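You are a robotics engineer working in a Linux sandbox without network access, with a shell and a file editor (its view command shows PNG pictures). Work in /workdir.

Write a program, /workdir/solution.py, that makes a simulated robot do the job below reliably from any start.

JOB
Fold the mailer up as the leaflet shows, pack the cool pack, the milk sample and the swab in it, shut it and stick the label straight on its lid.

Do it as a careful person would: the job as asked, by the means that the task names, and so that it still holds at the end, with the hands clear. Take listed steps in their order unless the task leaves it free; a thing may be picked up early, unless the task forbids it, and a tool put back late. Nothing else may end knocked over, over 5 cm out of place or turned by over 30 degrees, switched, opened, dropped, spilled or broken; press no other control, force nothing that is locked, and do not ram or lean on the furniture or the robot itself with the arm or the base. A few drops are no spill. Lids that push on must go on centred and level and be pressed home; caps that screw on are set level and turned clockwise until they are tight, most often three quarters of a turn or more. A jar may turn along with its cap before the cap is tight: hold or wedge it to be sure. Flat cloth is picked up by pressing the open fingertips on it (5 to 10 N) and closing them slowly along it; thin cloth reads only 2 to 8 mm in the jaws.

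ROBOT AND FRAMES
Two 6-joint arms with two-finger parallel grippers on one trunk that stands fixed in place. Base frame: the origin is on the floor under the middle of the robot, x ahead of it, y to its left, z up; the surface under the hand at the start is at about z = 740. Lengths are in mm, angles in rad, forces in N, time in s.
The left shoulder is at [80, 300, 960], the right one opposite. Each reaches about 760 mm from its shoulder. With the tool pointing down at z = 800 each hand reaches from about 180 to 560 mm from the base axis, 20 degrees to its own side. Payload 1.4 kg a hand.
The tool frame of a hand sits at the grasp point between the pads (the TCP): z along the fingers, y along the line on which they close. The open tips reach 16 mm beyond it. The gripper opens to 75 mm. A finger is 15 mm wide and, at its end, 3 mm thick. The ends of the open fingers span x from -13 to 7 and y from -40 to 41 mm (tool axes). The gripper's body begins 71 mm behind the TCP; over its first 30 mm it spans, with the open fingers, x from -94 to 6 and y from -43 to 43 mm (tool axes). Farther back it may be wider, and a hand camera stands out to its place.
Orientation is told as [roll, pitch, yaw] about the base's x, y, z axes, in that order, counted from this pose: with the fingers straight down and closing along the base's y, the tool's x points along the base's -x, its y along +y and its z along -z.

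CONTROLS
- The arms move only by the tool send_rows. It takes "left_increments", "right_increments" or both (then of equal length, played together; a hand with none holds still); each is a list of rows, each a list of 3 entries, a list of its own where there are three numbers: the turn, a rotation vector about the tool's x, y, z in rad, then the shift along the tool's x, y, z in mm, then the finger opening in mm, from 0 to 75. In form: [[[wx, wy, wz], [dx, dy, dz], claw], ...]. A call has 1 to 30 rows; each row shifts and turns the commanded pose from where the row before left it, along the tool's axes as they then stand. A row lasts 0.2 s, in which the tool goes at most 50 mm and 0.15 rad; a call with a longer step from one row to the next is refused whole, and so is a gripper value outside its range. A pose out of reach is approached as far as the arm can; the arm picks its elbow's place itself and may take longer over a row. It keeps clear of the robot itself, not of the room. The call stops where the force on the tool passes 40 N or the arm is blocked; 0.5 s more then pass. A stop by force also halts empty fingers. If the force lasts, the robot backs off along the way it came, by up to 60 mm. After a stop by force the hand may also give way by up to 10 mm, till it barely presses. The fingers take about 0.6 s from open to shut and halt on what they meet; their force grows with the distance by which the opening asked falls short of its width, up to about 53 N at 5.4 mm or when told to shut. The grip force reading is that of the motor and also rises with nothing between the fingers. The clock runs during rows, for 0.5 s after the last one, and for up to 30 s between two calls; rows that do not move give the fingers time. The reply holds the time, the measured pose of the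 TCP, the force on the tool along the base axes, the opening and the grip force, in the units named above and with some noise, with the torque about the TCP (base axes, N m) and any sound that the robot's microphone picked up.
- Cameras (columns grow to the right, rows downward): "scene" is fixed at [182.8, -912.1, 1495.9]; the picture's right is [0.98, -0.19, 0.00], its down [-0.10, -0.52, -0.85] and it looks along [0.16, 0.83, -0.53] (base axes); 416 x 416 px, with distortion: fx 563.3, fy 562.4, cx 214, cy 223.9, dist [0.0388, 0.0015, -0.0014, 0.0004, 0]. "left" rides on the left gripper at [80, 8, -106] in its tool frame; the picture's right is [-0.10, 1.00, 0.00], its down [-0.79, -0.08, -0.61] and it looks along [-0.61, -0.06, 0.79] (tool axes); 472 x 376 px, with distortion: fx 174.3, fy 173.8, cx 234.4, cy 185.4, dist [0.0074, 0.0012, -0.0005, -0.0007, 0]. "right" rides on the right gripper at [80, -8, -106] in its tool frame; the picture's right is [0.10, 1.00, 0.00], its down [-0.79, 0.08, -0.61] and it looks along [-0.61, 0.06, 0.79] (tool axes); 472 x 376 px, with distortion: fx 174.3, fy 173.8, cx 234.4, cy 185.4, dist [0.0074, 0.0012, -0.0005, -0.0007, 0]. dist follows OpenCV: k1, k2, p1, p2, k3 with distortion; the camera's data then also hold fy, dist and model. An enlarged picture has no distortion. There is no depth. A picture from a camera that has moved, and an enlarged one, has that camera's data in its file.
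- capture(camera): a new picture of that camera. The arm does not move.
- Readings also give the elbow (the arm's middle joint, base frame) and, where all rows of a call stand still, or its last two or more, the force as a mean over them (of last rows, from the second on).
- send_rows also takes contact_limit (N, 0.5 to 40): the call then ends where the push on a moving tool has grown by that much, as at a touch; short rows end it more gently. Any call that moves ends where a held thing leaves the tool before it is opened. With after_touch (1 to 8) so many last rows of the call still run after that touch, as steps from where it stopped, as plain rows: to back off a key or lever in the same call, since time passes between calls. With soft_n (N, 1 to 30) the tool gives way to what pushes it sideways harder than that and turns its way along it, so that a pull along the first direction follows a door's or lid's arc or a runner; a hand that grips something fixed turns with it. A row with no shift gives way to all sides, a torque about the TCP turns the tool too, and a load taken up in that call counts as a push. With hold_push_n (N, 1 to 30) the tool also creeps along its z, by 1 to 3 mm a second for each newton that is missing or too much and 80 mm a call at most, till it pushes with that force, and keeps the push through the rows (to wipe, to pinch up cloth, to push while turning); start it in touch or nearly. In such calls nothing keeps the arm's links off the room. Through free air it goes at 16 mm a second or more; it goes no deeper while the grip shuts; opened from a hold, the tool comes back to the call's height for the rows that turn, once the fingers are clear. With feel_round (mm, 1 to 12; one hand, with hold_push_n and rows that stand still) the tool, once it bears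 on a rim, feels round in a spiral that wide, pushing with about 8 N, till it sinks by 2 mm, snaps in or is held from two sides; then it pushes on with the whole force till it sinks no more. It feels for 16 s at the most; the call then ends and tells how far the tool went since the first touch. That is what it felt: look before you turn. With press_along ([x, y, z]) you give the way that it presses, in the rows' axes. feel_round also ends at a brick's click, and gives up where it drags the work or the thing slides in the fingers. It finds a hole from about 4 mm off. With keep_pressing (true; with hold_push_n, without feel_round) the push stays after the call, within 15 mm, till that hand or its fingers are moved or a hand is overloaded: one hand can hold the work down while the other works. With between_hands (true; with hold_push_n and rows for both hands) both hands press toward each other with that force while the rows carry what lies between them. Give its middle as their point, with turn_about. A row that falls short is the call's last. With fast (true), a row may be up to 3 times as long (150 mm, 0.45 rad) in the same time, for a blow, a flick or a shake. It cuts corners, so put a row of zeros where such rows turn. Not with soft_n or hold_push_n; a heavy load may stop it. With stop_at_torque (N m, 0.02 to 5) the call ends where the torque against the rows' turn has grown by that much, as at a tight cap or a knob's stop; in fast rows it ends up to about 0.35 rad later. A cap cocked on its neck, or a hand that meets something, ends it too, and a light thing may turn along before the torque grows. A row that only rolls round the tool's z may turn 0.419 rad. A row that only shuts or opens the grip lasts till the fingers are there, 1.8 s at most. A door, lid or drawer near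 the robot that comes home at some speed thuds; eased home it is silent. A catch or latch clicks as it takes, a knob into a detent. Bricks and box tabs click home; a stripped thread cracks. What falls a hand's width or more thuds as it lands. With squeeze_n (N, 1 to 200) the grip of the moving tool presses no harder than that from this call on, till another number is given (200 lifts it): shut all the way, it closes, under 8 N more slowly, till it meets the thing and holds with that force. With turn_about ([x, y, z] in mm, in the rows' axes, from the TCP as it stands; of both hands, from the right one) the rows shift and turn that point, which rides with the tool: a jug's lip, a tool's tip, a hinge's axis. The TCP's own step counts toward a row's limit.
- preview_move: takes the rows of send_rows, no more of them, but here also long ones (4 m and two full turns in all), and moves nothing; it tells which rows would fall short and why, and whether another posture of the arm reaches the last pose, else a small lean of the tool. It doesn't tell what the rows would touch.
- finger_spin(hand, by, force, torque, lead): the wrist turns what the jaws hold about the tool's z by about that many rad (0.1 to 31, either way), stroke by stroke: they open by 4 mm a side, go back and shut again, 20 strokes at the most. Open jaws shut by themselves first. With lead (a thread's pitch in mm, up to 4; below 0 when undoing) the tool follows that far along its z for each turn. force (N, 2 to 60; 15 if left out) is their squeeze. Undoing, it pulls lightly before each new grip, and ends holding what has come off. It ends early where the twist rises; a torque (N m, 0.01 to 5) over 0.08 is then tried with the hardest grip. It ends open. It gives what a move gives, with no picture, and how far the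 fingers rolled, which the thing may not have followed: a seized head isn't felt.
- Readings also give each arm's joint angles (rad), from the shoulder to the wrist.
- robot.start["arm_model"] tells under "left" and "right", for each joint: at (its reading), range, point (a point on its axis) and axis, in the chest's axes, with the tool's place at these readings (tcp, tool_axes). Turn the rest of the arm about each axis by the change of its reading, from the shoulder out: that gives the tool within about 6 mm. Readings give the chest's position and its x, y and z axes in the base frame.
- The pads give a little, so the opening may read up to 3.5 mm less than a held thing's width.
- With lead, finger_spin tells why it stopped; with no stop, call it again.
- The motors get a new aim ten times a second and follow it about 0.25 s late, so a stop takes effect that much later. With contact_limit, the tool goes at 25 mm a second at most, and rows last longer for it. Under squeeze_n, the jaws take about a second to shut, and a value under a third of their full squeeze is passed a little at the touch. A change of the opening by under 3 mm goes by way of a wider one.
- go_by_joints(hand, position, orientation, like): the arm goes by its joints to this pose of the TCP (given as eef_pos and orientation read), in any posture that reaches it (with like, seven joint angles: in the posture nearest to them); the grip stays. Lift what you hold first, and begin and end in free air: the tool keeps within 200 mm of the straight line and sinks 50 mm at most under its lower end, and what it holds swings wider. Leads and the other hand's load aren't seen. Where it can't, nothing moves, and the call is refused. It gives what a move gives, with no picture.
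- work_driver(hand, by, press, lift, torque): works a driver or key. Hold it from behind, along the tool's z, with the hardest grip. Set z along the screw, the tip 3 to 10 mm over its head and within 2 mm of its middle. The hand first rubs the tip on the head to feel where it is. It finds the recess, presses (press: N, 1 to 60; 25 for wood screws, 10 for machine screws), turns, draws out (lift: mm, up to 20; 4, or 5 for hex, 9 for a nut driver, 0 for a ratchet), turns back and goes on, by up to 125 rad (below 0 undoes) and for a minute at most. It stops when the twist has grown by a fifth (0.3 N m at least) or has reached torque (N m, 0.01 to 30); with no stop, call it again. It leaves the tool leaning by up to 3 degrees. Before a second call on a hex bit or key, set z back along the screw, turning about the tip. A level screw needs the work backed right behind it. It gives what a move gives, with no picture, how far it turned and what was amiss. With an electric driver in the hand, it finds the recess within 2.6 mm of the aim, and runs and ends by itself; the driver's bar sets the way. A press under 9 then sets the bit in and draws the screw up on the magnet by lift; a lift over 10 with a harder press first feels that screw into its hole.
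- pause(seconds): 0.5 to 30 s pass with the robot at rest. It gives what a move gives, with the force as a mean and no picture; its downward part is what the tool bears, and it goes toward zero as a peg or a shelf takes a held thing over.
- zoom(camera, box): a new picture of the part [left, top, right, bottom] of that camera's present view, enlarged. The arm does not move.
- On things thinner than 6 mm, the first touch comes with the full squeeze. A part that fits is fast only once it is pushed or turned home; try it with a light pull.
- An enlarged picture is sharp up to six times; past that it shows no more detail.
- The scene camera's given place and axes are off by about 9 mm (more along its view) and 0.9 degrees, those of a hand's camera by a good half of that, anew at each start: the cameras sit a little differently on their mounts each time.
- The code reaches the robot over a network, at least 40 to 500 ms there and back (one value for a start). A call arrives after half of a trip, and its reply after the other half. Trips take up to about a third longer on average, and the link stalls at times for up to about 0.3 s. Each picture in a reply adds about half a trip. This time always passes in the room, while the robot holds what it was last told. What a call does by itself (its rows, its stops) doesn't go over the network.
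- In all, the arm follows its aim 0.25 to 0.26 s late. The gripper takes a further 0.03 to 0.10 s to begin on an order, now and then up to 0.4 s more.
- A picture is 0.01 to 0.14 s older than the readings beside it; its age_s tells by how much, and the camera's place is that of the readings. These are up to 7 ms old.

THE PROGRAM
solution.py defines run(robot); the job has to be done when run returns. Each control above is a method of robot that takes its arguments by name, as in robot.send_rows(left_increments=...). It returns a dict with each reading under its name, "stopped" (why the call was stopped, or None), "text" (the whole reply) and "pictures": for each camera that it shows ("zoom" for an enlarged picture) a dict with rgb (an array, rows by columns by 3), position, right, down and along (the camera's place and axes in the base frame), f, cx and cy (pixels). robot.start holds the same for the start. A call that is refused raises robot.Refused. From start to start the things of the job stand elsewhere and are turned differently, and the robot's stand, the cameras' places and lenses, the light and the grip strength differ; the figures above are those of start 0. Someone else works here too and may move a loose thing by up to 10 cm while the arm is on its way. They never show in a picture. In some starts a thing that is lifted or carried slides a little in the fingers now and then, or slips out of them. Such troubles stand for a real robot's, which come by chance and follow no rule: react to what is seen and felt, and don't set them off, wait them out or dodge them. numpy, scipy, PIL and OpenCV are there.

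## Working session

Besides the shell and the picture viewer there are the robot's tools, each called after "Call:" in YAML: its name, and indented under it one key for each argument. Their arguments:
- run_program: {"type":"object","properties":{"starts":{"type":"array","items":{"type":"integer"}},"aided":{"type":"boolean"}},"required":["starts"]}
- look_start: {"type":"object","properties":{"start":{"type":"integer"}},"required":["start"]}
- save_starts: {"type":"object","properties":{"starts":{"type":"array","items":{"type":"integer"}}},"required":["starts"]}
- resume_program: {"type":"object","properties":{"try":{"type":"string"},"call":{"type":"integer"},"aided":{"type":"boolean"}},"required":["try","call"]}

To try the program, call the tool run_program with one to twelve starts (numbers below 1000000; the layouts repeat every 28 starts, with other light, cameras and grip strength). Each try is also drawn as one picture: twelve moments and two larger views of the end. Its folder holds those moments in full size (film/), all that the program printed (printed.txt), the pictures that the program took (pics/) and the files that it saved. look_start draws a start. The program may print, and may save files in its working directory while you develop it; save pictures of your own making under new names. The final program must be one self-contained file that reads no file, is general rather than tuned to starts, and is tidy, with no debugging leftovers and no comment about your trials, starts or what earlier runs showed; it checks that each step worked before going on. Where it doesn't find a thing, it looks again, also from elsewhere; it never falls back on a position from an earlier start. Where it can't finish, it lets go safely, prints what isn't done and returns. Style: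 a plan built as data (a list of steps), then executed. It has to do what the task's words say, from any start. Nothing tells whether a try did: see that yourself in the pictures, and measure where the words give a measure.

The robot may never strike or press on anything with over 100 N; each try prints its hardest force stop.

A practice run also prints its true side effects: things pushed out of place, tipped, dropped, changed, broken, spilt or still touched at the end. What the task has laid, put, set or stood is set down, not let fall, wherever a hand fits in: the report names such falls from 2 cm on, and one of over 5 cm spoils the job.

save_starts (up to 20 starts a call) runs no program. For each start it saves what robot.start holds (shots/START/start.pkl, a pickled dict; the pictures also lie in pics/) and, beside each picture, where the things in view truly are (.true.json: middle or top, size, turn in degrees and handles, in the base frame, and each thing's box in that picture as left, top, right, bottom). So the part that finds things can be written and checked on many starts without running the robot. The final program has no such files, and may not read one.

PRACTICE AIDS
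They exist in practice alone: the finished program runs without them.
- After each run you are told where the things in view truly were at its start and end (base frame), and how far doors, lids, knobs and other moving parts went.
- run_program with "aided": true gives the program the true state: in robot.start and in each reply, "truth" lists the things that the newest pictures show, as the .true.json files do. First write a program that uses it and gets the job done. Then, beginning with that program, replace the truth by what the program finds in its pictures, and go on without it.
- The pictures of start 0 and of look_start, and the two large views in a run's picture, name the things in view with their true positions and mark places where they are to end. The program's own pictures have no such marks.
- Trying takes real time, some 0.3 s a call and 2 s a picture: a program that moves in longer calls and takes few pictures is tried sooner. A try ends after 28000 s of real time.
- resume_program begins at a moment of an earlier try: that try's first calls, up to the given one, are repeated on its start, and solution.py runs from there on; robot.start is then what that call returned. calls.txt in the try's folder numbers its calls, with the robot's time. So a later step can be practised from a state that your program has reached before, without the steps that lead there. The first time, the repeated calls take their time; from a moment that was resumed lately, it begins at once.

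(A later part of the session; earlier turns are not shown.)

```bash
cd /workdir; ls; ls src dev tmp runs | head -150; wc -l src/*.py dev/*.py
```

```text
dev
pics
runs
shots
solution.py
src
start0
tmp
dev:
__pycache__
base0.py
cal0.py
calib.pkl
dry.py
h.py
sol.py
vis0.py
x0.py
x1.py

runs:
004_start5
005_start15
006_start14
006_start15
007_start10
007_start12
007_start19
007_start22
008_start10
008_start12
008_start19
008_start22
009_start10
010_start10
011_start22
012_start10
012_start12
012_start22
013_start12
013_start22
014_start12
014_start22
015_start12
015_start22
016_start12
016_start22
017_start12
017_start22
018_start12
018_start22
019_start12
019_start22
020_start22
021_start22
022_start10
022_start12
022_start19
022_start22
023_start22
024_start22
025_start22
026_start22
027_start22
028_start22
029_start22
030_start22
031_start22
032_start22
033_start22
034_start22
035_start22
036_start22
037_start22
038_start22
039_start22
040_start22

src:
a_geometry.py
b_arm.py
c_mailer.py
c_things.py
d_rig.py
g_job.py

tmp:
a.py
b.py
blank.png
bound.pkl
build.py
c.py
cal.pkl
d.py
e.py
k.py
lay.py
layouts.pkl
log.txt
m1.png
m2.png
mont.py
v.py
   136 src/a_geometry.py
   147 src/b_arm.py
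    74 src/c_mailer.py
    33 src/c_things.py
   162 src/d_rig.py
   294 src/g_job.py
    59 dev/base0.py
    34 dev/cal0.py
    38 dev/dry.py
    90 dev/h.py
   846 dev/sol.py
    68 dev/vis0.py
    92 dev/x0.py
    79 dev/x1.py
  2152 total
```

```bash
cd /workdir; cat src/a_geometry.py src/b_arm.py
```

```text
"""Fold a mailer, pack it, shut it and label it.

Lengths are in mm, forces in N, angles in degrees unless they are joint angles or
rotation vectors.  The mailer's frame has its origin on the table under the middle of
the floor panel, u toward the lid, v to the left and z up.
"""
import re
from collections import namedtuple
from contextlib import suppress

import cv2
import numpy as np
from scipy.ndimage import gaussian_filter, map_coordinates
from scipy.optimize import least_squares
from scipy.spatial import cKDTree
from scipy.spatial.transform import Rotation


class Trouble(Exception):
    """Something did not go as the step needs it."""


# ---------------------------------------------------------------- geometry

def vec(*values):
    return np.array(values, float)


U, V, UP, NONE = vec(1, 0, 0), vec(0, 1, 0), vec(0, 0, 1), vec(0, 0, 0)
TABLE = 740.0


def sin(degrees):
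    return np.sin(np.radians(degrees))


def cos(degrees):
    return np.cos(np.radians(degrees))


def wrap(degrees, period=360):
    return (degrees + period / 2) % period - period / 2


def norm(v):
    return float(np.linalg.norm(v))


def unit(v):
    return np.asarray(v, float) / max(norm(v), 1e-9)


def rot(rotvec):
    return cv2.Rodrigues(np.asarray(rotvec, float))[0]


def rotvec_of(R):
    return Rotation.from_matrix(R).as_rotvec()


def about(axis, degrees):
    return rot(axis * np.radians(degrees))


def pose(p=NONE, R=np.eye(3)):
    M = np.eye(4)
    M[:3, :3], M[:3, 3] = R, p
    return M


def inverse(M):
    return pose(-M[:3, 3] @ M[:3, :3], M[:3, :3].T)


def apply(M, points):
    return np.asarray(points, float) @ M[:3, :3].T + M[:3, 3]


def twist(x):
    return pose(x[3:6], rot(x[:3]))


def blend(A, B, t):
    turn = rotvec_of(A[:3, :3].T @ B[:3, :3])
    return pose(A[:3, 3] * (1 - t) + B[:3, 3] * t, A[:3, :3] @ rot(turn * t))


def on_table(x, y, yaw):
    return pose((x, y, TABLE), about(UP, yaw))


def heading(M):
    return np.degrees(np.arctan2(M[1, 0], M[0, 0]))


FINGERS_DOWN = np.diag([-1.0, 1, -1])


def stance(yaw=0, lean_u=0, lean_v=0):
    """Fingers down, turned by yaw, with the hand's body leaning toward +u and +v."""
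    up = unit([np.tan(np.radians(lean_u)), np.tan(np.radians(lean_v)), 1])
    lean = rot(unit(np.cross(UP, up)) * np.arccos(up[2]))
    return lean @ about(UP, yaw) @ FINGERS_DOWN


def spaced(a, b, step):
    """Points from a to b, both included, at most step apart."""
    return np.linspace(a, b, int(np.ceil(norm(np.subtract(b, a)) / step)) + 1)


def within(polygon, points):
    """Which of the points lie in the polygon."""
    a, b = polygon, np.roll(polygon, -1, 0)
    x, y = points[:, :1], points[:, 1:2]
    slope = (b[:, 0] - a[:, 0]) / (b[:, 1] - a[:, 1] + 1e-9)
    crossed = ((a[:, 1] > y) != (b[:, 1] > y)) & (x < a[:, 0] + (y - a[:, 1]) * slope)
    return crossed.sum(1) % 2 == 1


def sleeve(sections, step):
    """Points on a solid given by rectangles (z, x0, x1, y0, y1)."""
    points = []
    for lower, upper in zip(sections, sections[1:]):
        for z, x0, x1, y0, y1 in spaced(lower, upper, step):
            corners = np.array([(x0, y0, z), (x1, y0, z), (x1, y1, z), (x0, y1, z)])
            points += [spaced(a, b, step) for a, b in zip(corners, np.roll(corners, 1, 0))]
    for z, x0, x1, y0, y1 in (sections[0], sections[-1]):
        points += [spaced((x0, y, z), (x1, y, z), step) for y in spaced(y0, y1, step)]
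    return np.vstack(points)


def block(length, width, height, step=10):
    """Points on a box that stands on the origin."""
    return sleeve([(z, -length / 2, length / 2, -width / 2, width / 2) for z in (0, height)], step)


# ---------------------------------------------------------------- the arms

FOREARM, FOREARM_BEND = np.hypot(245, 60), np.arctan2(60, 245)
JOINT_LOW = vec(-2.583, -1.536, 0.035, -1.536, 0.035, -2.059)
JOINT_HIGH = vec(3.019, 2.059, 3.054, 1.536, 3.107, 2.059)
JOINT_STIFFNESS = vec(300, 300, 300, 13, 13, 11)
JOINT_PLAY = vec(3, 4, 5, 6, 5, 6)
LINK_RADII = np.r_[[34] * 9, 52, [38] * 3, [36] * 3, [39] * 3]
TCP_TO_TIP = pose((0, 0, 16))
CAMERA_PLACE = vec(91, -8, -135)
NO_POINTS = np.zeros((0, 3))


def finger_points(side, step):
    """One shut finger, seen from the fingertips."""
    sections = [(0, -5, 2.5), (-16, -19, 5), (-24, -25, 6.5), (-46, -43, 16), (-68, -94, 25),
                (-76, -94, 25)]
    return sleeve([(z, x, min(6, 5 - z / 16), 0, y * side) for z, x, y in sections], step)


class Arm:
    """Kinematics of one arm, what it was last told, and where that truly puts its fingertips."""

    FINGERS = {(side, fine): finger_points(side, 2 if fine else 11)
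               for side in (1, -1) for fine in (True, False)}

    def __init__(self, name):
        self.name, self.side = name, 1 if name == "left" else -1
        self.faults = FAULTS_USUAL.copy()
        self.sent = self.aim = None
        self.push, self.grip = NONE, 75.0
        x, y, z = CAMERA_PLACE * (1, self.side, 1)
        self.body = np.vstack([
            sleeve([(-76, -94, 6, -43, 43), (-98, -94, 6, -43, 43)], 15),
            sleeve([(-98, -72, -16, -28, 28), (-205, -72, -16, -28, 28)], 15),
            block(36, 32, 36, 18) + (x, y, z - 18), spaced((-16, y, z), (x, y, z), 9)])
        self.load = NO_POINTS

    def chain(self, q):
        """Tool pose, joint points and joint axes at these joint angles."""
        s = self.side
        R1 = rot(UP * -s * q[0])
        R2, R3, R4 = (R1 @ rot(V * a) for a in np.cumsum(q[1:4]))
        R6 = R4 @ rot(U * -s * (q[4] - np.pi / 2)) @ rot(UP * -s * q[5])
        points = np.cumsum([(60, 300 * s, 960), 20 * R1[:, 0], 264 * R2[:, 2],
                            R3 @ (-60, 0, 245), 74 * R4[:, 2], NONE], 0)
        axes = np.array([-s * UP, R1[:, 1], R1[:, 1], R1[:, 1], -s * R4[:, 0], -s * R6[:, 2]])
        return pose(points[5] + R6 @ (44, 0, 166.3), R6), points, axes

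    def joints(self, M, margin=-1.0):
        """Joint angles for a tool pose; Trouble if they come nearer to a limit than margin."""
        s, x, z = self.side, M[:3, 0], M[:3, 2]
        wrist = M[:3, 3] - 166.3 * z - 44 * x - (60, 300 * s, 960)
        out = unit(wrist * (1, 1, 0))
        pitch = np.arctan2(z @ out, z[2]) % (2 * np.pi)
        r, h = wrist @ out - 20 - 74 * np.sin(pitch), wrist[2] - 74 * np.cos(pitch)
        elbow = np.arccos(np.clip((r * r + h * h - 264 ** 2 - FOREARM ** 2) / (528 * FOREARM), -1, 1))
        shoulder = np.arctan2(r, h) - np.arctan2(FOREARM * np.sin(elbow), 264 + FOREARM * np.cos(elbow))
        x0 = np.cos(pitch) * out - np.sin(pitch) * UP
        q = vec(-s * np.arctan2(out[1], out[0]), shoulder, elbow + FOREARM_BEND,
                pitch - shoulder - elbow - FOREARM_BEND,
                np.pi / 2 + s * np.arcsin(np.clip(z[1] * out[0] - z[0] * out[1], -1, 1)),
                -s * np.arctan2(x @ np.cross(z, x0), x @ x0))
        if min((q - JOINT_LOW).min(), (JOINT_HIGH - q).min(), elbow - 0.1) < margin:
            raise Trouble(f"the {self.name} hand can't reach {M[:3, 3].round()}")
        return q

    def weight(self, q):
        """Torque of the arm's own weight on each joint."""
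        M, points, axes = self.chain(q)
        places = np.vstack([(points[1:4] + points[2:5]) / 2, points[4] + np.outer((20, 90), M[:3, 2])])
        moments = (places - points[:, None]) * vec(1.2, 0.9, 0.45, 0.4, 0.6)[:, None] * 9.81e-3
        moments = (moments * (np.arange(1, 6) >= np.arange(6)[:, None])[..., None]).sum(1)
        return moments[:, 0] * axes[:, 1] - moments[:, 1] * axes[:, 0]

    def true_tool(self, q, faults=None, weight=None):
        """Where the tool truly is when the joints read q."""
        faults = self.faults if faults is None else faults
        weight = self.weight(q) if weight is None else weight
        stand = pose((300, 0, 800)) @ twist(faults[18:24]) @ pose((-300, 0, -800))
        return stand @ self.chain(q + faults[:6] + faults[12:18] * weight)[0]

    def true_tip(self, read):
        return self.tip_at(self.joints(read))

    def levers(self, q):
        """Joint torque for each newton at the fingertips."""
        M, points, axes = self.chain(q)
        return np.cross(axes, (apply(M, (0, 0, 16)) - points) / 1000)

    def tip_at(self, q):
        return self.true_tool(q) @ TCP_TO_TIP

    def posture(self, tip, margin=0.0):
        """The joint readings at which the fingertips truly are at tip."""
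        read = tip @ inverse(TCP_TO_TIP)
        for _ in range(3):
            read = tip @ inverse(self.true_tip(read)) @ read
        return self.joints(read, margin)

    def command(self, tip, push):
        """The pose to ask for, so that the soft arm holds its tips at tip while pushing."""
        q = self.posture(tip)
        return self.chain(q + self.levers(q) @ push / JOINT_STIFFNESS)[0]

    def felt(self, read):
        """The push at the fingertips, told by how far the joints have given way."""
        q = self.joints(read)
        give = self.levers(q) / (JOINT_STIFFNESS * JOINT_PLAY)[:, None]
        return np.linalg.lstsq(give, (self.joints(self.sent) - q) / JOINT_PLAY, rcond=None)[0]

    def fingers(self, grip, fine=False):
        return np.vstack([self.FINGERS[side, fine] + V * side * grip / 2 for side in (1, -1)])

    def hand(self, grip):
        return np.vstack([self.fingers(grip), self.body, self.load])

    def links(self, tip):
        """Points along the middle of the forearm, the wrist and the wrist's motor."""
        _, points, axes = self.chain(self.joints(tip @ inverse(TCP_TO_TIP)))
        return np.vstack([np.linspace(points[2], points[3], 9), np.linspace(points[3], points[4], 4),
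                          points[4] + np.outer((22, 44, 66), axes[4] * self.side),
                          points[4] + np.outer((25, 50, 75), tip[:3, 2])])

    def gap(self, tip, grip, tree):
        """Distance from the hand and forearm to the nearest point of the tree."""
        to_hand = tree.query(apply(tip, self.hand(grip)), distance_upper_bound=40)[0]
        to_links = tree.query(self.links(tip), distance_upper_bound=80)[0] - 38
        return min(to_hand.min(), to_links.min(), 40)

    def link_gap(self, tip, others):
        """Distance between this arm's links and the other arm's."""
        between = np.linalg.norm(self.links(tip)[:, None] - others, axis=2)
        return (between - LINK_RADII - LINK_RADII[:, None]).min()

    def outline(self, tip, grip):
        """Points on the hand and forearm, as an obstacle for the other arm."""
        round_links = self.links(tip)[:, None] + 36 * np.vstack([np.eye(3), -np.eye(3)])
        return np.vstack([apply(tip, self.hand(grip)), round_links.reshape(-1, 3)])


# What an arm's readings are off by: joint offsets, camera mount, sag under weight, stand.
FAULTS_USUAL = np.r_[np.zeros(12), 0, 0.001, 0, 0.011, 0, 0, np.zeros(6)]
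FAULTS_SPREAD = np.r_[[0.05] * 6, [0.007] * 3, 4, 4, 8,
                      0.001, 0.002, 0.003, 0.008, 0.005, 0.001, [0.005] * 3, [8] * 3]
```

```bash
cd /workdir; cat src/c_mailer.py src/c_things.py src/d_rig.py
```

```text
# ---------------------------------------------------------------- the mailer

CARD = 2.8
CREASE_STIFFNESS = 0.026   # N mm for each mm of crease and each degree from its rest

Panel = namedtuple("Panel", "parent hinge out crease outline")


def mirrored(half):
    return half + [(u, -v) for u, v in reversed(half) if v]


def blank_panels():
    """Each panel as it lies in the flat blank; it folds up about hinge, across out."""
    notch = [(-109, 0), (-110.5, 5.5), (-114.5, 9.5), (-120, 11)]
    tuck_corner = [(273, 76), (281, 74.5), (288, 70), (292.5, 63), (294, 55)]
    panels = {
        "floor": (None, NONE, U, 0, mirrored([(-59, 90.6), (59, 90.6)])),
        "front": ("floor", -59 * U, -U, 177, mirrored(notch + [(-120, 88.5), (-59, 88.5)])),
        "back": ("floor", 59 * U, U, 177, mirrored([(59, 88.5), (120, 88.5)])),
        "lid": ("back", 120 * U, U, 162, mirrored([(120, 81), (235, 81)])),
        "tuck": ("lid", 235 * U, U, 152, mirrored([(235, 76)] + tuck_corner))}
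    ear = [(62, 87.6), (118, 87.6), (116, 119), (101.5, 143.5), (66, 143.5), (62, 139.5)]
    wing = [(124.5, 79.5), (126.5, 90), (131, 99), (141, 110), (156, 122), (175, 132.5),
            (213.5, 132.5), (231, 79.5)]
    for s in (1, -1):
        for name, parent, u, v, crease, outline in [
                ("front ear", "front", -90, 87.6, 56, [(-u, v) for u, v in ear]),
                ("back ear", "back", 90, 87.6, 56, ear),
                ("wing", "lid", 185, 79.5, 106, wing),
                ("outer", "floor", 0, 90.6, 122, [(-61, 90.6), (61, 90.6), (61, 151.3), (-61, 151.3)]),
                ("top", ("outer", s), 0, 151.3, 122, [(-59, 151.3), (59, 151.3), (57, 158.8), (-57, 158.8)]),
                ("inner", ("top", s), 0, 158.8, 114, [(-57, 158.8), (57, 158.8), (54, 219.5), (-54, 219.5)])]:
            panels[name, s] = (parent, vec(u, v * s, 0), V * s, crease, [(u, v * s) for u, v in outline])
    return {name: Panel(parent, hinge + UP * CARD / 2, out, crease, np.array(outline, float))
            for name, (parent, hinge, out, crease, outline) in panels.items()}


PANELS = blank_panels()


def panel_points(outline, step=8):
    grid = np.stack(np.meshgrid(*(spaced(lo, hi, step) for lo, hi in zip(outline.min(0), outline.max(0)))), -1)
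    grid = grid.reshape(-1, 2)
    rim = [spaced(a, b, step) for a, b in zip(outline, np.roll(outline, 1, 0))]
    flat = np.vstack([grid[within(outline, grid)]] + rim)
    return np.c_[flat, np.full(len(flat), CARD / 2)]


class Mailer:
    """Where the mailer lies, and how far each of its panels is folded."""

    POINTS = {name: panel_points(panel.outline) for name, panel in PANELS.items()}

    def __init__(self, place, angles=None):
        self.place = place
        self.angles = dict.fromkeys(PANELS, 0.0) | (angles or {})

    def bent(self, angles):
        return Mailer(self.place, self.angles | angles)

    def frame(self, name):
        """Takes a point of the flat blank on this panel to the mailer's frame."""
        panel = PANELS[name]
        if panel.parent is None:
            return np.eye(4)
        R = about(np.cross(panel.out, UP), self.angles[name])
        return self.frame(panel.parent) @ pose(panel.hinge - R @ panel.hinge, R)

    def points(self, without=()):
        return np.vstack([apply(self.place @ self.frame(name), points)
                          for name, points in self.POINTS.items() if name not in without])


# ---------------------------------------------------------------- the things to pack

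class Item(namedtuple("Item", "length width height grip_height side_lean turns")):
    """An item's frame is under its middle, with x along its length."""

    def points(self):
        points = block(self.length, self.width, self.height, 7)
        if self.length == self.width:
            points[:, :2] *= np.minimum(1, self.width / 2 / (np.hypot(*points[:, :2].T) + 1e-9))[:, None]
        return points

    def grasps(self):
        """Poses of the fingertips on the item, each with a cost, the most natural first."""
        grasps = []
        for yaw in self.turns:
            for back in (0, 10, 20, 30, 40, -10):
                for side in np.arange(-self.side_lean, self.side_lean + 1, 8):
                    for along in (0, -10, 10) if self.length > self.width else (0,):
                        R = about(UP, yaw) @ stance(0, -back, side)
                        z = self.grip_height + self.width / 2 * abs(sin(side))
                        p = R[:, 2] * (z - self.height / 2) / R[2, 2] + about(UP, yaw) @ vec(along, 0, self.height / 2)
                        grasps.append((pose(p, R), abs(back) / 15 + abs(side) / 4 + abs(along) / 8))
        return sorted(grasps, key=lambda grasp: grasp[1])


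ITEMS = {"cool pack": Item(94, 50, 20, 5, 8, (0, 180)),
         "milk sample": Item(46, 46, 34, 12, 0, range(0, 360, 30)),
         "swab": Item(113, 20, 17, 3, 24, (0, 180))}
PACKED = {"cool pack": pose((4, -27, CARD)),
          "milk sample": pose((16, 34, CARD)),
          "swab": pose((0, -17, CARD + 20), about(UP, -45))}


# ---------------------------------------------------------------- moving

# A waypoint of the fingertips; what is left out stays as it was.
At = namedtuple("At", "p R grip push", defaults=(None,) * 4)

HAND_GAP, LINK_GAP, THING_GAP = 18, 22, 14


def row_between(A, B, grip):
    change = inverse(A) @ B
    return [rotvec_of(change[:3, :3]).tolist(), change[:3, 3].tolist(), float(grip)]


class Rig:
    """Moves the fingertips along waypoints, and finds free routes between them."""

    def __init__(self, robot):
        self.robot, self.reading, self.clicks = robot, robot.start, 0
        self.left, self.right = Arm("left"), Arm("right")
        self.arm = {1: self.left, -1: self.right}
        for arm in self.arm.values():
            self.take_stock(arm)

    def call(self, name, **arguments):
        try:
            reply = getattr(self.robot, name)(**arguments)
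        except self.robot.Refused as refusal:
            raise Trouble(f"{name} was refused: {refusal}")
        if "left_eef_pos" in reply:
            self.reading = reply
            self.clicks += str(reply.get("heard", "")).count("click")
        return reply

    def read(self, arm):
        turn = Rotation.from_euler("xyz", self.reading[arm.name + "_orientation"])
        return pose(self.reading[arm.name + "_eef_pos"], turn.as_matrix() @ FINGERS_DOWN)

    def tip(self, arm):
        return arm.true_tip(self.read(arm))

    def felt(self, arm):
        return arm.felt(self.read(arm))

    def width(self, arm):
        return self.reading[arm.name + "_gripper_width"]

    def take_stock(self, arm):
        arm.sent, arm.aim, arm.push = self.read(arm), self.tip(arm), NONE

    def wait(self, seconds):
        self.call("pause", seconds=seconds)

    def move(self, paths, frame=np.eye(4), step=30, **options):
        """Plays each arm's waypoints (given in frame) together, step mm in a row at most."""
        states = {arm: [(arm.aim, arm.grip, arm.push)] for arm in paths}
        for i in range(max(map(len, paths.values()))):
            legs, count = {}, 1
            for arm, path in paths.items():
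                at, (tip, grip, push) = path[min(i, len(path) - 1)], states[arm][-1]
                goal = (pose(tip[:3, 3] if at.p is None else apply(frame, at.p),
                             tip[:3, :3] if at.R is None else frame[:3, :3] @ at.R),
                        grip if at.grip is None else at.grip,
                        push if at.push is None else frame[:3, :3] @ at.push)
                legs[arm] = (tip, grip, push) + goal
                count = max(count, norm(goal[0][:3, 3] - tip[:3, 3]) / step, norm(goal[2] - push) / 3,
                            norm(rotvec_of(tip[:3, :3].T @ goal[0][:3, :3])) / 0.11)
            for t in np.linspace(0, 1, int(np.ceil(count - 1e-6)) + 1)[1:]:
                for arm, (A, g0, f0, B, g1, f1) in legs.items():
                    states[arm].append((blend(A, B, t), g0 + (g1 - g0) * t, f0 + (f1 - f0) * t))
        self.play({arm: [(arm.command(tip, push), tip, grip, push) for tip, grip, push in row[1:]]
                   for arm, row in states.items()}, options)

    def play(self, states, options):
        """Sends the states as rows.  A stop makes both arms forget what they were told."""
        first, count = 0, len(next(iter(states.values())))
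        while first < count:
            rows = {}
            for arm, row in states.items():
                rows[arm.name + "_increments"] = increments = []
                for sent, arm.aim, arm.grip, arm.push in row[first:first + 30]:
                    increments.append(row_between(arm.sent, sent, arm.grip))
                    arm.sent = sent
            reply = self.call("send_rows", **rows, **options)
            stopped = reply["stopped"] or ("out of reach" if "out of reach" in reply["text"] else "")
            if not stopped:
                first += 30
                continue
            idle = {arm: [(arm.sent, arm.aim, arm.grip, arm.push)] * count for arm in self.arm.values()}
            for arm in self.arm.values():
                self.take_stock(arm)
            if "left the tool" not in stopped:
                raise Trouble(f"a move ended early ({stopped})")
            states = {arm: row + row[-1:] for arm, row in (idle | states).items()}
            first, count = first + int(re.search(r"row (\d+)", reply["text"])[1]), count + 1

    def beside(self, arm):
        partner = self.arm[-arm.side]
        return cKDTree(partner.outline(partner.aim, partner.grip)), partner.links(partner.aim)

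    def crowded(self, arm, tip, grip):
        """Whether the other arm is near this pose."""
        other, links = self.beside(arm)
        return arm.gap(tip, grip, other) < 40 or arm.link_gap(tip, links) < 55

    def allowed(self, arm, route):
        """Whether the robot itself would follow the route."""
        route = route[::-1][::len(route) // 30 + 1][::-1]
        sent = [arm.sent] + [arm.command(M, NONE) for M in route]
        rows = [row_between(A, B, arm.grip) for A, B in zip(sent, sent[1:])]
        return "fall short" not in self.call("preview_move", **{arm.name + "_increments": rows})["text"]

    def route(self, arm, goal, grip, things):
        """A short route that is nowhere tighter than it has to be at its own ends.

        It leaves and arrives in a straight line, and goes by the joints in between.
        """
        things, (other, links), grip = cKDTree(things), self.beside(arm), max(grip, arm.grip)

        def room(tip):
            return vec(arm.gap(tip, grip, other) - HAND_GAP, arm.link_gap(tip, links) - LINK_GAP,
                       arm.gap(tip, grip, things) - THING_GAP,
                       apply(tip, arm.hand(grip))[:, 2].min() - TABLE - THING_GAP)

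        def sidings(end):
            """Straight ways from an end that lose no room, each with its last posture."""
            least, found = np.minimum(room(end), 0) - 2.5, [([end], arm.posture(end))]
            toward = unit((vec(60, 300 * arm.side, 0) - end[:3, 3]) * (1, 1, 0))
            for way in (UP, -end[:3, 2], unit(UP + toward), unit(UP + V * arm.side), unit(UP - U), V * arm.side):
                line = [end]
                with suppress(Trouble):
                    while len(line) < 11 and (room(line[-1]) > least).all():
                        if len(line) in (3, 5, 7, 10):
                            found.append((line, arm.posture(line[-1], 0.03)))
                        line = line + [pose(way * 17) @ line[-1]]
            return [(line, q) for line, q in found if room(line[-1]).min() > -3] or found

        def distance(a, b):
            return norm((a - b) * (450, 450, 350, 230, 180, 130))

        def swing(a, b):
            return np.linspace(a, b, 2 + int(distance(a, b) / 20))[1:]

        leaving, arriving, chance, tries = sidings(arm.aim), sidings(goal), np.random.default_rng(0), []
        for spread in np.repeat([0, 0.15, 0.3, 0.5], 200):
            (out, a), (back, b) = (ways[chance.integers(len(ways))] for ways in (leaving, arriving))
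            via = a + (b - a) * chance.random(6) + chance.normal(0, spread, 6) if spread else (a + b) / 2
            via = np.clip(via, np.maximum(JOINT_LOW + 0.1, (-9, -9, 0.5, -9, -9, -9)), JOINT_HIGH - 0.1)
            tries.append((17 * len(out + back) + distance(a, via) + distance(via, b), out, a, via, b, back))
        for slack in (3, 8):
            for _, out, a, via, b, back in sorted(tries, key=lambda tried: tried[0]):
                postures = np.vstack([swing(a, via), swing(via, b)])
                least = np.minimum(room(out[-1]), room(back[-1])).clip(None, 0) - slack
                if all((room(arm.tip_at(q)) > least).all() for q in chance.permutation(postures)):
                    route = out[1:] + [arm.tip_at(q) for q in postures[-2::-2][::-1]] + back[::-1]
                    if self.allowed(arm, route):
                        return route
        raise Trouble(f"no free route for the {arm.name} hand")

    def travel(self, arm, goal, grip, things):
        route = self.route(arm, goal, grip, things)
        self.move({arm: [At(M[:3, 3], M[:3, :3], grip, NONE) for M in route]}, step=44)
```

```bash
cd /workdir; cat src/g_job.py
```

```text
# ---------------------------------------------------------------- the steps

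class Job:
    def __init__(self, robot):
        self.rig = Rig(robot)
        self.left, self.right, self.arm = self.rig.left, self.rig.right, self.rig.arm
        self.box = None
        self.items = {}

    def obstacles(self, but=None):
        return np.vstack([self.box.points()] + [apply(place, ITEMS[name].points())
                                                for name, place in self.items.items() if name != but])

    def where(self, arm):
        return inverse(self.box.place) @ self.rig.tip(arm)

    def aimed(self, arm):
        return inverse(self.box.place) @ arm.aim

    def felt(self, arm):
        return self.rig.felt(arm) @ self.box.place[:3, :3]

    def go(self, arm, path, step=30):
        self.rig.move({arm: path}, self.box.place, step)

    def both(self, paths, step=30):
        self.rig.move(paths, self.box.place, step)

    def reach(self, arm, p, R, grip=0):
        goal, partner = self.box.place @ pose(p, R), self.arm[-arm.side]
        if not partner.push.any() and self.rig.crowded(arm, goal, grip):
            self.park(partner)
        self.rig.travel(arm, goal, grip, self.obstacles())

    def park(self, arm):
        self.rig.travel(arm, pose((330, 270 * arm.side, 930), stance()), arm.grip, self.obstacles())

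    def press(self, arm, p, R, force):
        """Sets the shut fingertips on p and presses down."""
        self.reach(arm, p + 14 * UP, R)
        self.go(arm, [At(p), At(p - 2 * UP, push=-force * UP)], 6)

    def lift_off(self, arm, height=25):
        p = self.aimed(arm)[:3, 3]
        self.go(arm, [At(p + 2 * UP, push=NONE), At(p + height * UP)], 15)

    def settle(self, arm, p, along):
        """Makes up for what the soft arm has fallen short of p along a direction."""
        for _ in range(2):
            short = (p - self.where(arm)[:3, 3]) @ along
            if short < 1:
                break
            self.go(arm, [At(self.aimed(arm)[:3, 3] + along * min(short, 8)), At()], 6)

    def prise(self, arm, holder, flap, hinge, reach, R, heights, thrust, enough=14):
        """Lifts an edge off the table: a finger thrusts against it and rises with it.

        A lift that slips still leaves the edge a little higher, for a deeper bite at the next.
        """
        out, weight = PANELS[flap].out, holder.push @ self.box.place[:3, :3]
        edge = hinge + out * (reach + 2.5)

        def at(z):
            force = np.interp(z / reach, [0.3, 0.75], [thrust, thrust / 2.2])
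            p = hinge + out * (np.sqrt(reach ** 2 - z ** 2) + 2.5 - 0.45 * force) + UP * z
            down = max(force * (z / reach - 0.2), 0) if z else 4.5
            return At(p, push=-out * force - UP * down), At(push=weight + 0.8 * force * out)

        def play(pairs, step):
            self.both(dict(zip((arm, holder), zip(*pairs))), step)

        self.reach(arm, edge + 6 * out + 14 * UP, R)
        for top in heights:
            self.go(arm, [At(edge + 6 * out + UP), At(edge + 5 * out, push=-6 * UP),
                          At(edge, push=-2 * out - 4.5 * UP)], 5)
            play([at(0)], 4)
            play([at(z) for z in spaced(0, top, 3.5)[1:]] + [(At(), At())] * 4, 8)
            play([(At(at(top)[0].p + 8 * out, push=NONE), At(push=weight)),
                  (At(edge + 8 * out + UP * top), At())], 8)
            self.look()
            if apply(self.box.frame(flap), hinge + out * reach)[2] > enough:
                return
        raise Trouble(f"the {flap} would not come off the table")

    def touching(self, arm, box, flap, spot, R, bite=0, grip=0):
        """Where the fingertips just bear on the outside of a flap; if open, the inner one does.

        A flap that still slopes outward is pushed by its edge, which clings to the
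        finger: the tips then keep bite below it.
        """
        panel, F = PANELS[flap], box.frame(flap)
        aside = panel.out * (grip / 2 + 1.25 if grip else 0)
        points = arm.fingers(grip, fine=True) @ R.T + aside
        if bite and F[:3, :3] @ panel.out @ panel.out > 0:
            shift = (points[abs(points[:, 2] - bite) < 1.2] @ -panel.out).max()
            return apply(F, vec(*spot, 0) + panel.out * bite) - UP * bite + panel.out * shift + aside
        p = apply(F, (*spot, 0))
        points = apply(inverse(F), p + points[points @ panel.out < grip / 2] if grip else p + points)
        return p - F[:3, 2] * points[within(panel.outline, points), 2].max() + aside

    def bearing(self, arm, flap, angle, spot, R, rest=None, bite=0):
        """The waypoint that holds a flap at this angle against its crease."""
        panel, box = PANELS[flap], self.box.bent({flap: angle})
        F = box.frame(flap)[:3, :3]
        sprung = 0 if rest is None else np.clip(angle - rest + 4, 0, 10 + 0.36 * angle)
        force = CREASE_STIFFNESS * panel.crease * sprung / ((vec(*spot, 0) - panel.hinge) @ panel.out)
        push = force * F @ (UP - panel.out * (np.interp(angle, [30, 70, 90], [2, 1, 0]) if bite else 0))
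        return At(self.touching(arm, box, flap, spot, R, bite) + push * (0.4, 0.4, 0.1), R, 0, push)

    def crease(self, arm, flap, spot, stance_at, peak, bite=0, dwell=6):
        """Pushes a flap round to peak, holds it there and lets it spring back."""
        rest = self.box.angles[flap]

        def at(angle, loaded=True):
            return self.bearing(arm, flap, angle, spot, stance_at(angle), rest if loaded else None, bite)

        first = at(max(rest, 18) if bite else rest, False)
        back = PANELS[flap].out if bite and rest < 90 else -self.box.frame(flap)[:3, 2]
        self.reach(arm, first.p + 9 * back + UP * max(14 - first.p[2], 0), first.R)
        arc = spaced(max(rest, 18) if bite else rest, peak, 8)[1:]
        self.go(arm, [At(first.p + 9 * back), first] + [at(a) for a in arc] + [At()], 8)
        self.settle(arm, at(peak).p, unit(at(peak).push))
        self.rig.wait(dwell)
        self.go(arm, [at(a, False) for a in spaced(peak, max(peak * 0.55 - 12, rest - 5), 12)], 12)
        self.box.angles[flap] = 0.6 * peak

    def fold_front(self):
        self.press(self.left, vec(35, 38, 2.5), stance(-50, 0, 20), 25)
        self.prise(self.right, self.left, "front", vec(-59, 35, 0), 61, stance(90, -2), [44] * 5, 14)

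    def fold_front2(self):
        self.go(self.left, [At(push=-23 * UP - 4 * U)])
        self.crease(self.right, "front", (-106, -55), lambda a: stance(90, np.interp(a, [20, 50, 110, 140], [-3, -11, -11, -5]), -np.clip((a - 70) / 2.5, 0, 25)), 151, 14)
        self.look()
        self.box.angles.update({('front ear', s): -28 for s in (1, -1)})
        self.lift_off(self.left)

    def fold_front_ear(self, s):
        arm, holder = self.arm[s], self.arm[-s]
        self.press(holder, vec(30, -70 * s, 2.5), stance(20 * s, 0, -25 * s), 10)
        self.box.angles["front ear", s] = -28
        self.crease(arm, ("front ear", s), (-97, 128 * s), lambda a: stance(s * np.interp(a, [0, 140], [55, -45]), 0, 12 * s), 150)
        self.look()
        self.lift_off(arm, 50)
        self.lift_off(holder)

    def right_front(self):
        self.press(self.left, vec(35, 38, 2.5), stance(-50, 0, 20), 12)
        self.box.angles["front"] = 75
        self.crease(self.right, "front", (-106, -55), lambda a: stance(90, -11, -10), 93, 0, 0.5)
        self.box.angles["front"] = 88
        self.look()
        self.lift_off(self.right, 45)
        self.lift_off(self.left)

    def fold_back_ear(self, s):
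        arm, holder, ear = self.arm[s], self.arm[-s], ("back ear", s)
        self.press(holder, vec(80, -15 * s, 2.5), stance(0, -10, -12 * s), 15)
        self.prise(arm, holder, ear, vec(85, 87.6 * s, 0), 56, stance(0, 0, 3 * s), [40] * 5, 10)
        self.crease(arm, ear, (85, 130.5 * s), lambda a: stance(0, -5, s * np.clip(a / 4, 3, 25)), 150, 13)
        self.look()
        self.lift_off(arm, 45)
        self.lift_off(holder)

    def prise_side(self, s):
        arm, holder = self.arm[s], self.arm[-s]
        self.press(holder, vec(0, -20 * s, 2.5), stance(0, 0, -10 * s), 15)
        self.prise(arm, holder, ("inner", s), vec(0, 149.5 * s, 0), 70, stance(0, 0, 3 * s), [55] * 5, 10)
        self.lift_off(arm, 25)
        self.lift_off(holder)

    def swing_back(self, s, start, end):
        """Turns the back wall up by one of its ears, gripped firmly."""
        arm, ear = self.arm[s], ("back ear", s)

        def at(angle):
            F = self.box.bent({ear: 90, "back": angle}).frame(ear)
            return At(apply(F, (95, 124 * s, CARD / 2)), stance(0, start - angle + 3 * s))

        first = at(start)
        self.reach(arm, first.p + 32 * UP, first.R, 36)
        self.go(arm, [first], 10)
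        self.go(arm, [At(grip=0)] + [At()] * 3)
        if start:
            self.release(self.arm[-s])
        self.go(arm, [at(a) for a in spaced(start, end, 4)[1:]] + [At(push=-2 * UP)], 8)
        self.box.angles.update({ear: 90, "back": end})

    def release(self, arm, grip=24):
        """Opens the fingers and draws them back along themselves."""
        M = self.aimed(arm)
        self.go(arm, [At(grip=grip, push=NONE), At(), At(), At(M[:3, 3] - 40 * M[:3, 2] + 10 * UP)], 12)

    def raise_back(self):
        self.swing_back(-1, 0, 45)
        self.swing_back(1, 45, 90)
        hinge, M = vec(59, 87.6, 0), self.aimed(self.left)
        self.go(self.left, [At(hinge + about(UP, -15) @ (M[:3, 3] - hinge), about(UP, -15) @ M[:3, :3]),
                            At(push=-6 * UP), At()], 8)
        self.box.angles["back ear", 1] = 75

    def stroke(self, s, keys, grip_room=None):
        """Waypoints that push a side's strip through shapes, each with the finger's bite and lean."""
        arm, strip = self.arm[s], [("outer", s), ("top", s), ("inner", s)]

        def at(outer, top, inner, bite, grip, lean, across, down):
            box, R = self.box.bent(dict(zip(strip, (outer, top, inner)))), stance(0, lean)
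            push = -s * V * across - UP * down
            p = self.touching(arm, box, strip[2], (-8, (219.5 - bite) * s), R, bite, grip)
            return At(p + push * (0.4, 0.4, 0.1), R, grip, push)

        return [at(*key) for a, b in zip(keys, keys[1:]) for key in np.linspace(a, b, 5)[:-1]] + [at(*keys[-1])]

    def stand_strip(self, s):
        arm, strip = self.arm[s], [("outer", s), ("top", s), ("inner", s)]
        rest = [self.box.angles[name] for name in strip]
        bite = min(apply(self.box.frame(strip[2]), (0, 219.5 * s, 0))[2] - 2, 19)
        path = self.stroke(s, [(*rest, bite, 0, -5, 1.5, 0), (6, 30, 22, bite, 0, -10, 2.5, 0),
                               (25, 36, 30, bite, 0, -18, 1.3, 0), (50, 45, 28, bite, 0, -26, 1, 0),
                               (80, 52, 22, bite, 0, -32, 1, 1)])
        self.reach(arm, path[0].p + 10 * s * V + 14 * UP, path[0].R)
        self.go(arm, [At(path[0].p + 10 * s * V)] + path, 8)
        self.rig.wait(2)
        self.go(arm, [At(at.p + 6 * UP, push=NONE) for at in path[:9:-2]] + [At(path[10].p + 25 * s * V + 6 * UP)], 12)

    def roll_side(self, s):
        arm = self.arm[s]
        path = self.stroke(s, [(40, 28, 10, 33, 40, -26, 0, 0), (65, 42, 20, 33, 46, -30, 2, 0.5),
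                               (88, 58, 30, 32, 54, -32, 3, 3), (90, 70, 50, 27, 53, -32, 1, 4),
                               (90, 78, 68, 21, 38, -32, -1, 5), (90, 86, 82, 14, 22, -32, 0, 6)])
        self.go(arm, [At(path[0].p + 10 * s * V, path[0].R, 40)] + path, 8)

    def lock_side(self, s):
        """Pinches the foot of the double wall till its tabs are over their slots, and presses them home."""
        arm = self.arm[s]
        for grip, z in [(18, 14), (13, 12), (9, 11), (14, 9)]:
            self.go(arm, [At(vec(-8, s * (87.5 - max(grip - 14, 0) / 2), z), stance(0, -32, -5 * s), grip, -4 * UP),
                          At(), At()])
        self.box.angles.update({("outer", s): 90, ("top", s): 80, ("inner", s): 100})
        self.go(arm, [At(vec(-8, 87 * s, 16), stance(0, -32), 22, NONE), At(vec(-8, 86 * s, 76))], 12)
        self.go(arm, [At(grip=3), At(), At(vec(-8, 85.5 * s, 67))], 5)
        self.go(arm, [At(vec(-8, 85.5 * s, 62), push=-16 * UP), At(), At()], 5)
        self.lift_off(arm)

    def pinch(self, arm, p, R, depth=35, grip=26):
        self.reach(arm, p - depth * R[:, 2], R, grip)
        self.go(arm, [At(p), At(grip=0), At(), At(), At()], 10)

    def hold_front(self):
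        self.pinch(self.right, vec(-60, -35, 38), stance(90, -2, -40))
        self.go(self.right, [At(push=-4 * UP)])

    def grasp_for(self, name, goal):
        """The roomiest grip that both takes an item from where it lies and sets it down at goal."""
        item, arm, things = ITEMS[name], self.left, self.obstacles(name)
        best, most = None, 0

        def room(tip, grip, rise, near):
            path = [pose(UP * height) @ tip for height in (0, rise / 2, rise)]
            try:
                for M in path[::2]:
                    arm.posture(M, 0.1)
            except Trouble:
                return -1
            return min(14, *(arm.gap(M, grip, near) for M in path))

        around, inside = (cKDTree(things[things[:, 2] > place[2, 3] + 1]) for place in (self.items[name], goal))
        for grasp, cost in item.grasps():
            if 14 - cost <= most:
                break
            taking = room(self.items[name] @ grasp, item.width + 20, 50, around)
            for turn in item.turns if taking - cost > most else ():
                put = goal @ pose(R=about(UP, turn))
                worth = min(taking, room(put @ grasp, item.width + 8, 76, inside)) - cost
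                if worth > most:
                    best, most = (grasp, put), worth
        return best

    def carry(self, name, goal):
        item, arm, rig = ITEMS[name], self.left, self.rig
        grasp, put = self.grasp_for(name, goal)
        take, place = self.items[name] @ grasp, put @ grasp
        rig.travel(arm, pose(UP * (item.height + 16)) @ take, item.width + 20, self.obstacles())
        rig.move({arm: [At(take[:3, 3]), At(), At(grip=item.width), At(grip=0), At(), At(), At()]}, step=8, squeeze_n=20)
        del self.items[name]
        rig.move({arm: [At(take[:3, 3] + 25 * UP)]}, step=12)
        arm.load = apply(inverse(grasp), item.points())
        rig.travel(arm, pose((*place[:2, 3], TABLE + 78 + grasp[2, 3]), place[:3, :3]), 0, self.obstacles())
        rig.move({arm: [At(place[:3, 3] + 8 * UP), At()]}, step=10)
        rig.move({arm: [At(place[:3, 3], push=-3 * UP), At()]}, step=3)
        arm.load = NO_POINTS
        rig.move({arm: [At(grip=item.width + 8, push=NONE), At(), At()]}, squeeze_n=200)
        rig.move({arm: [At(place[:3, 3] + 20 * UP), At(vec(*place[:2, 3], TABLE + 85))]}, step=12)
        self.items[name] = put
```

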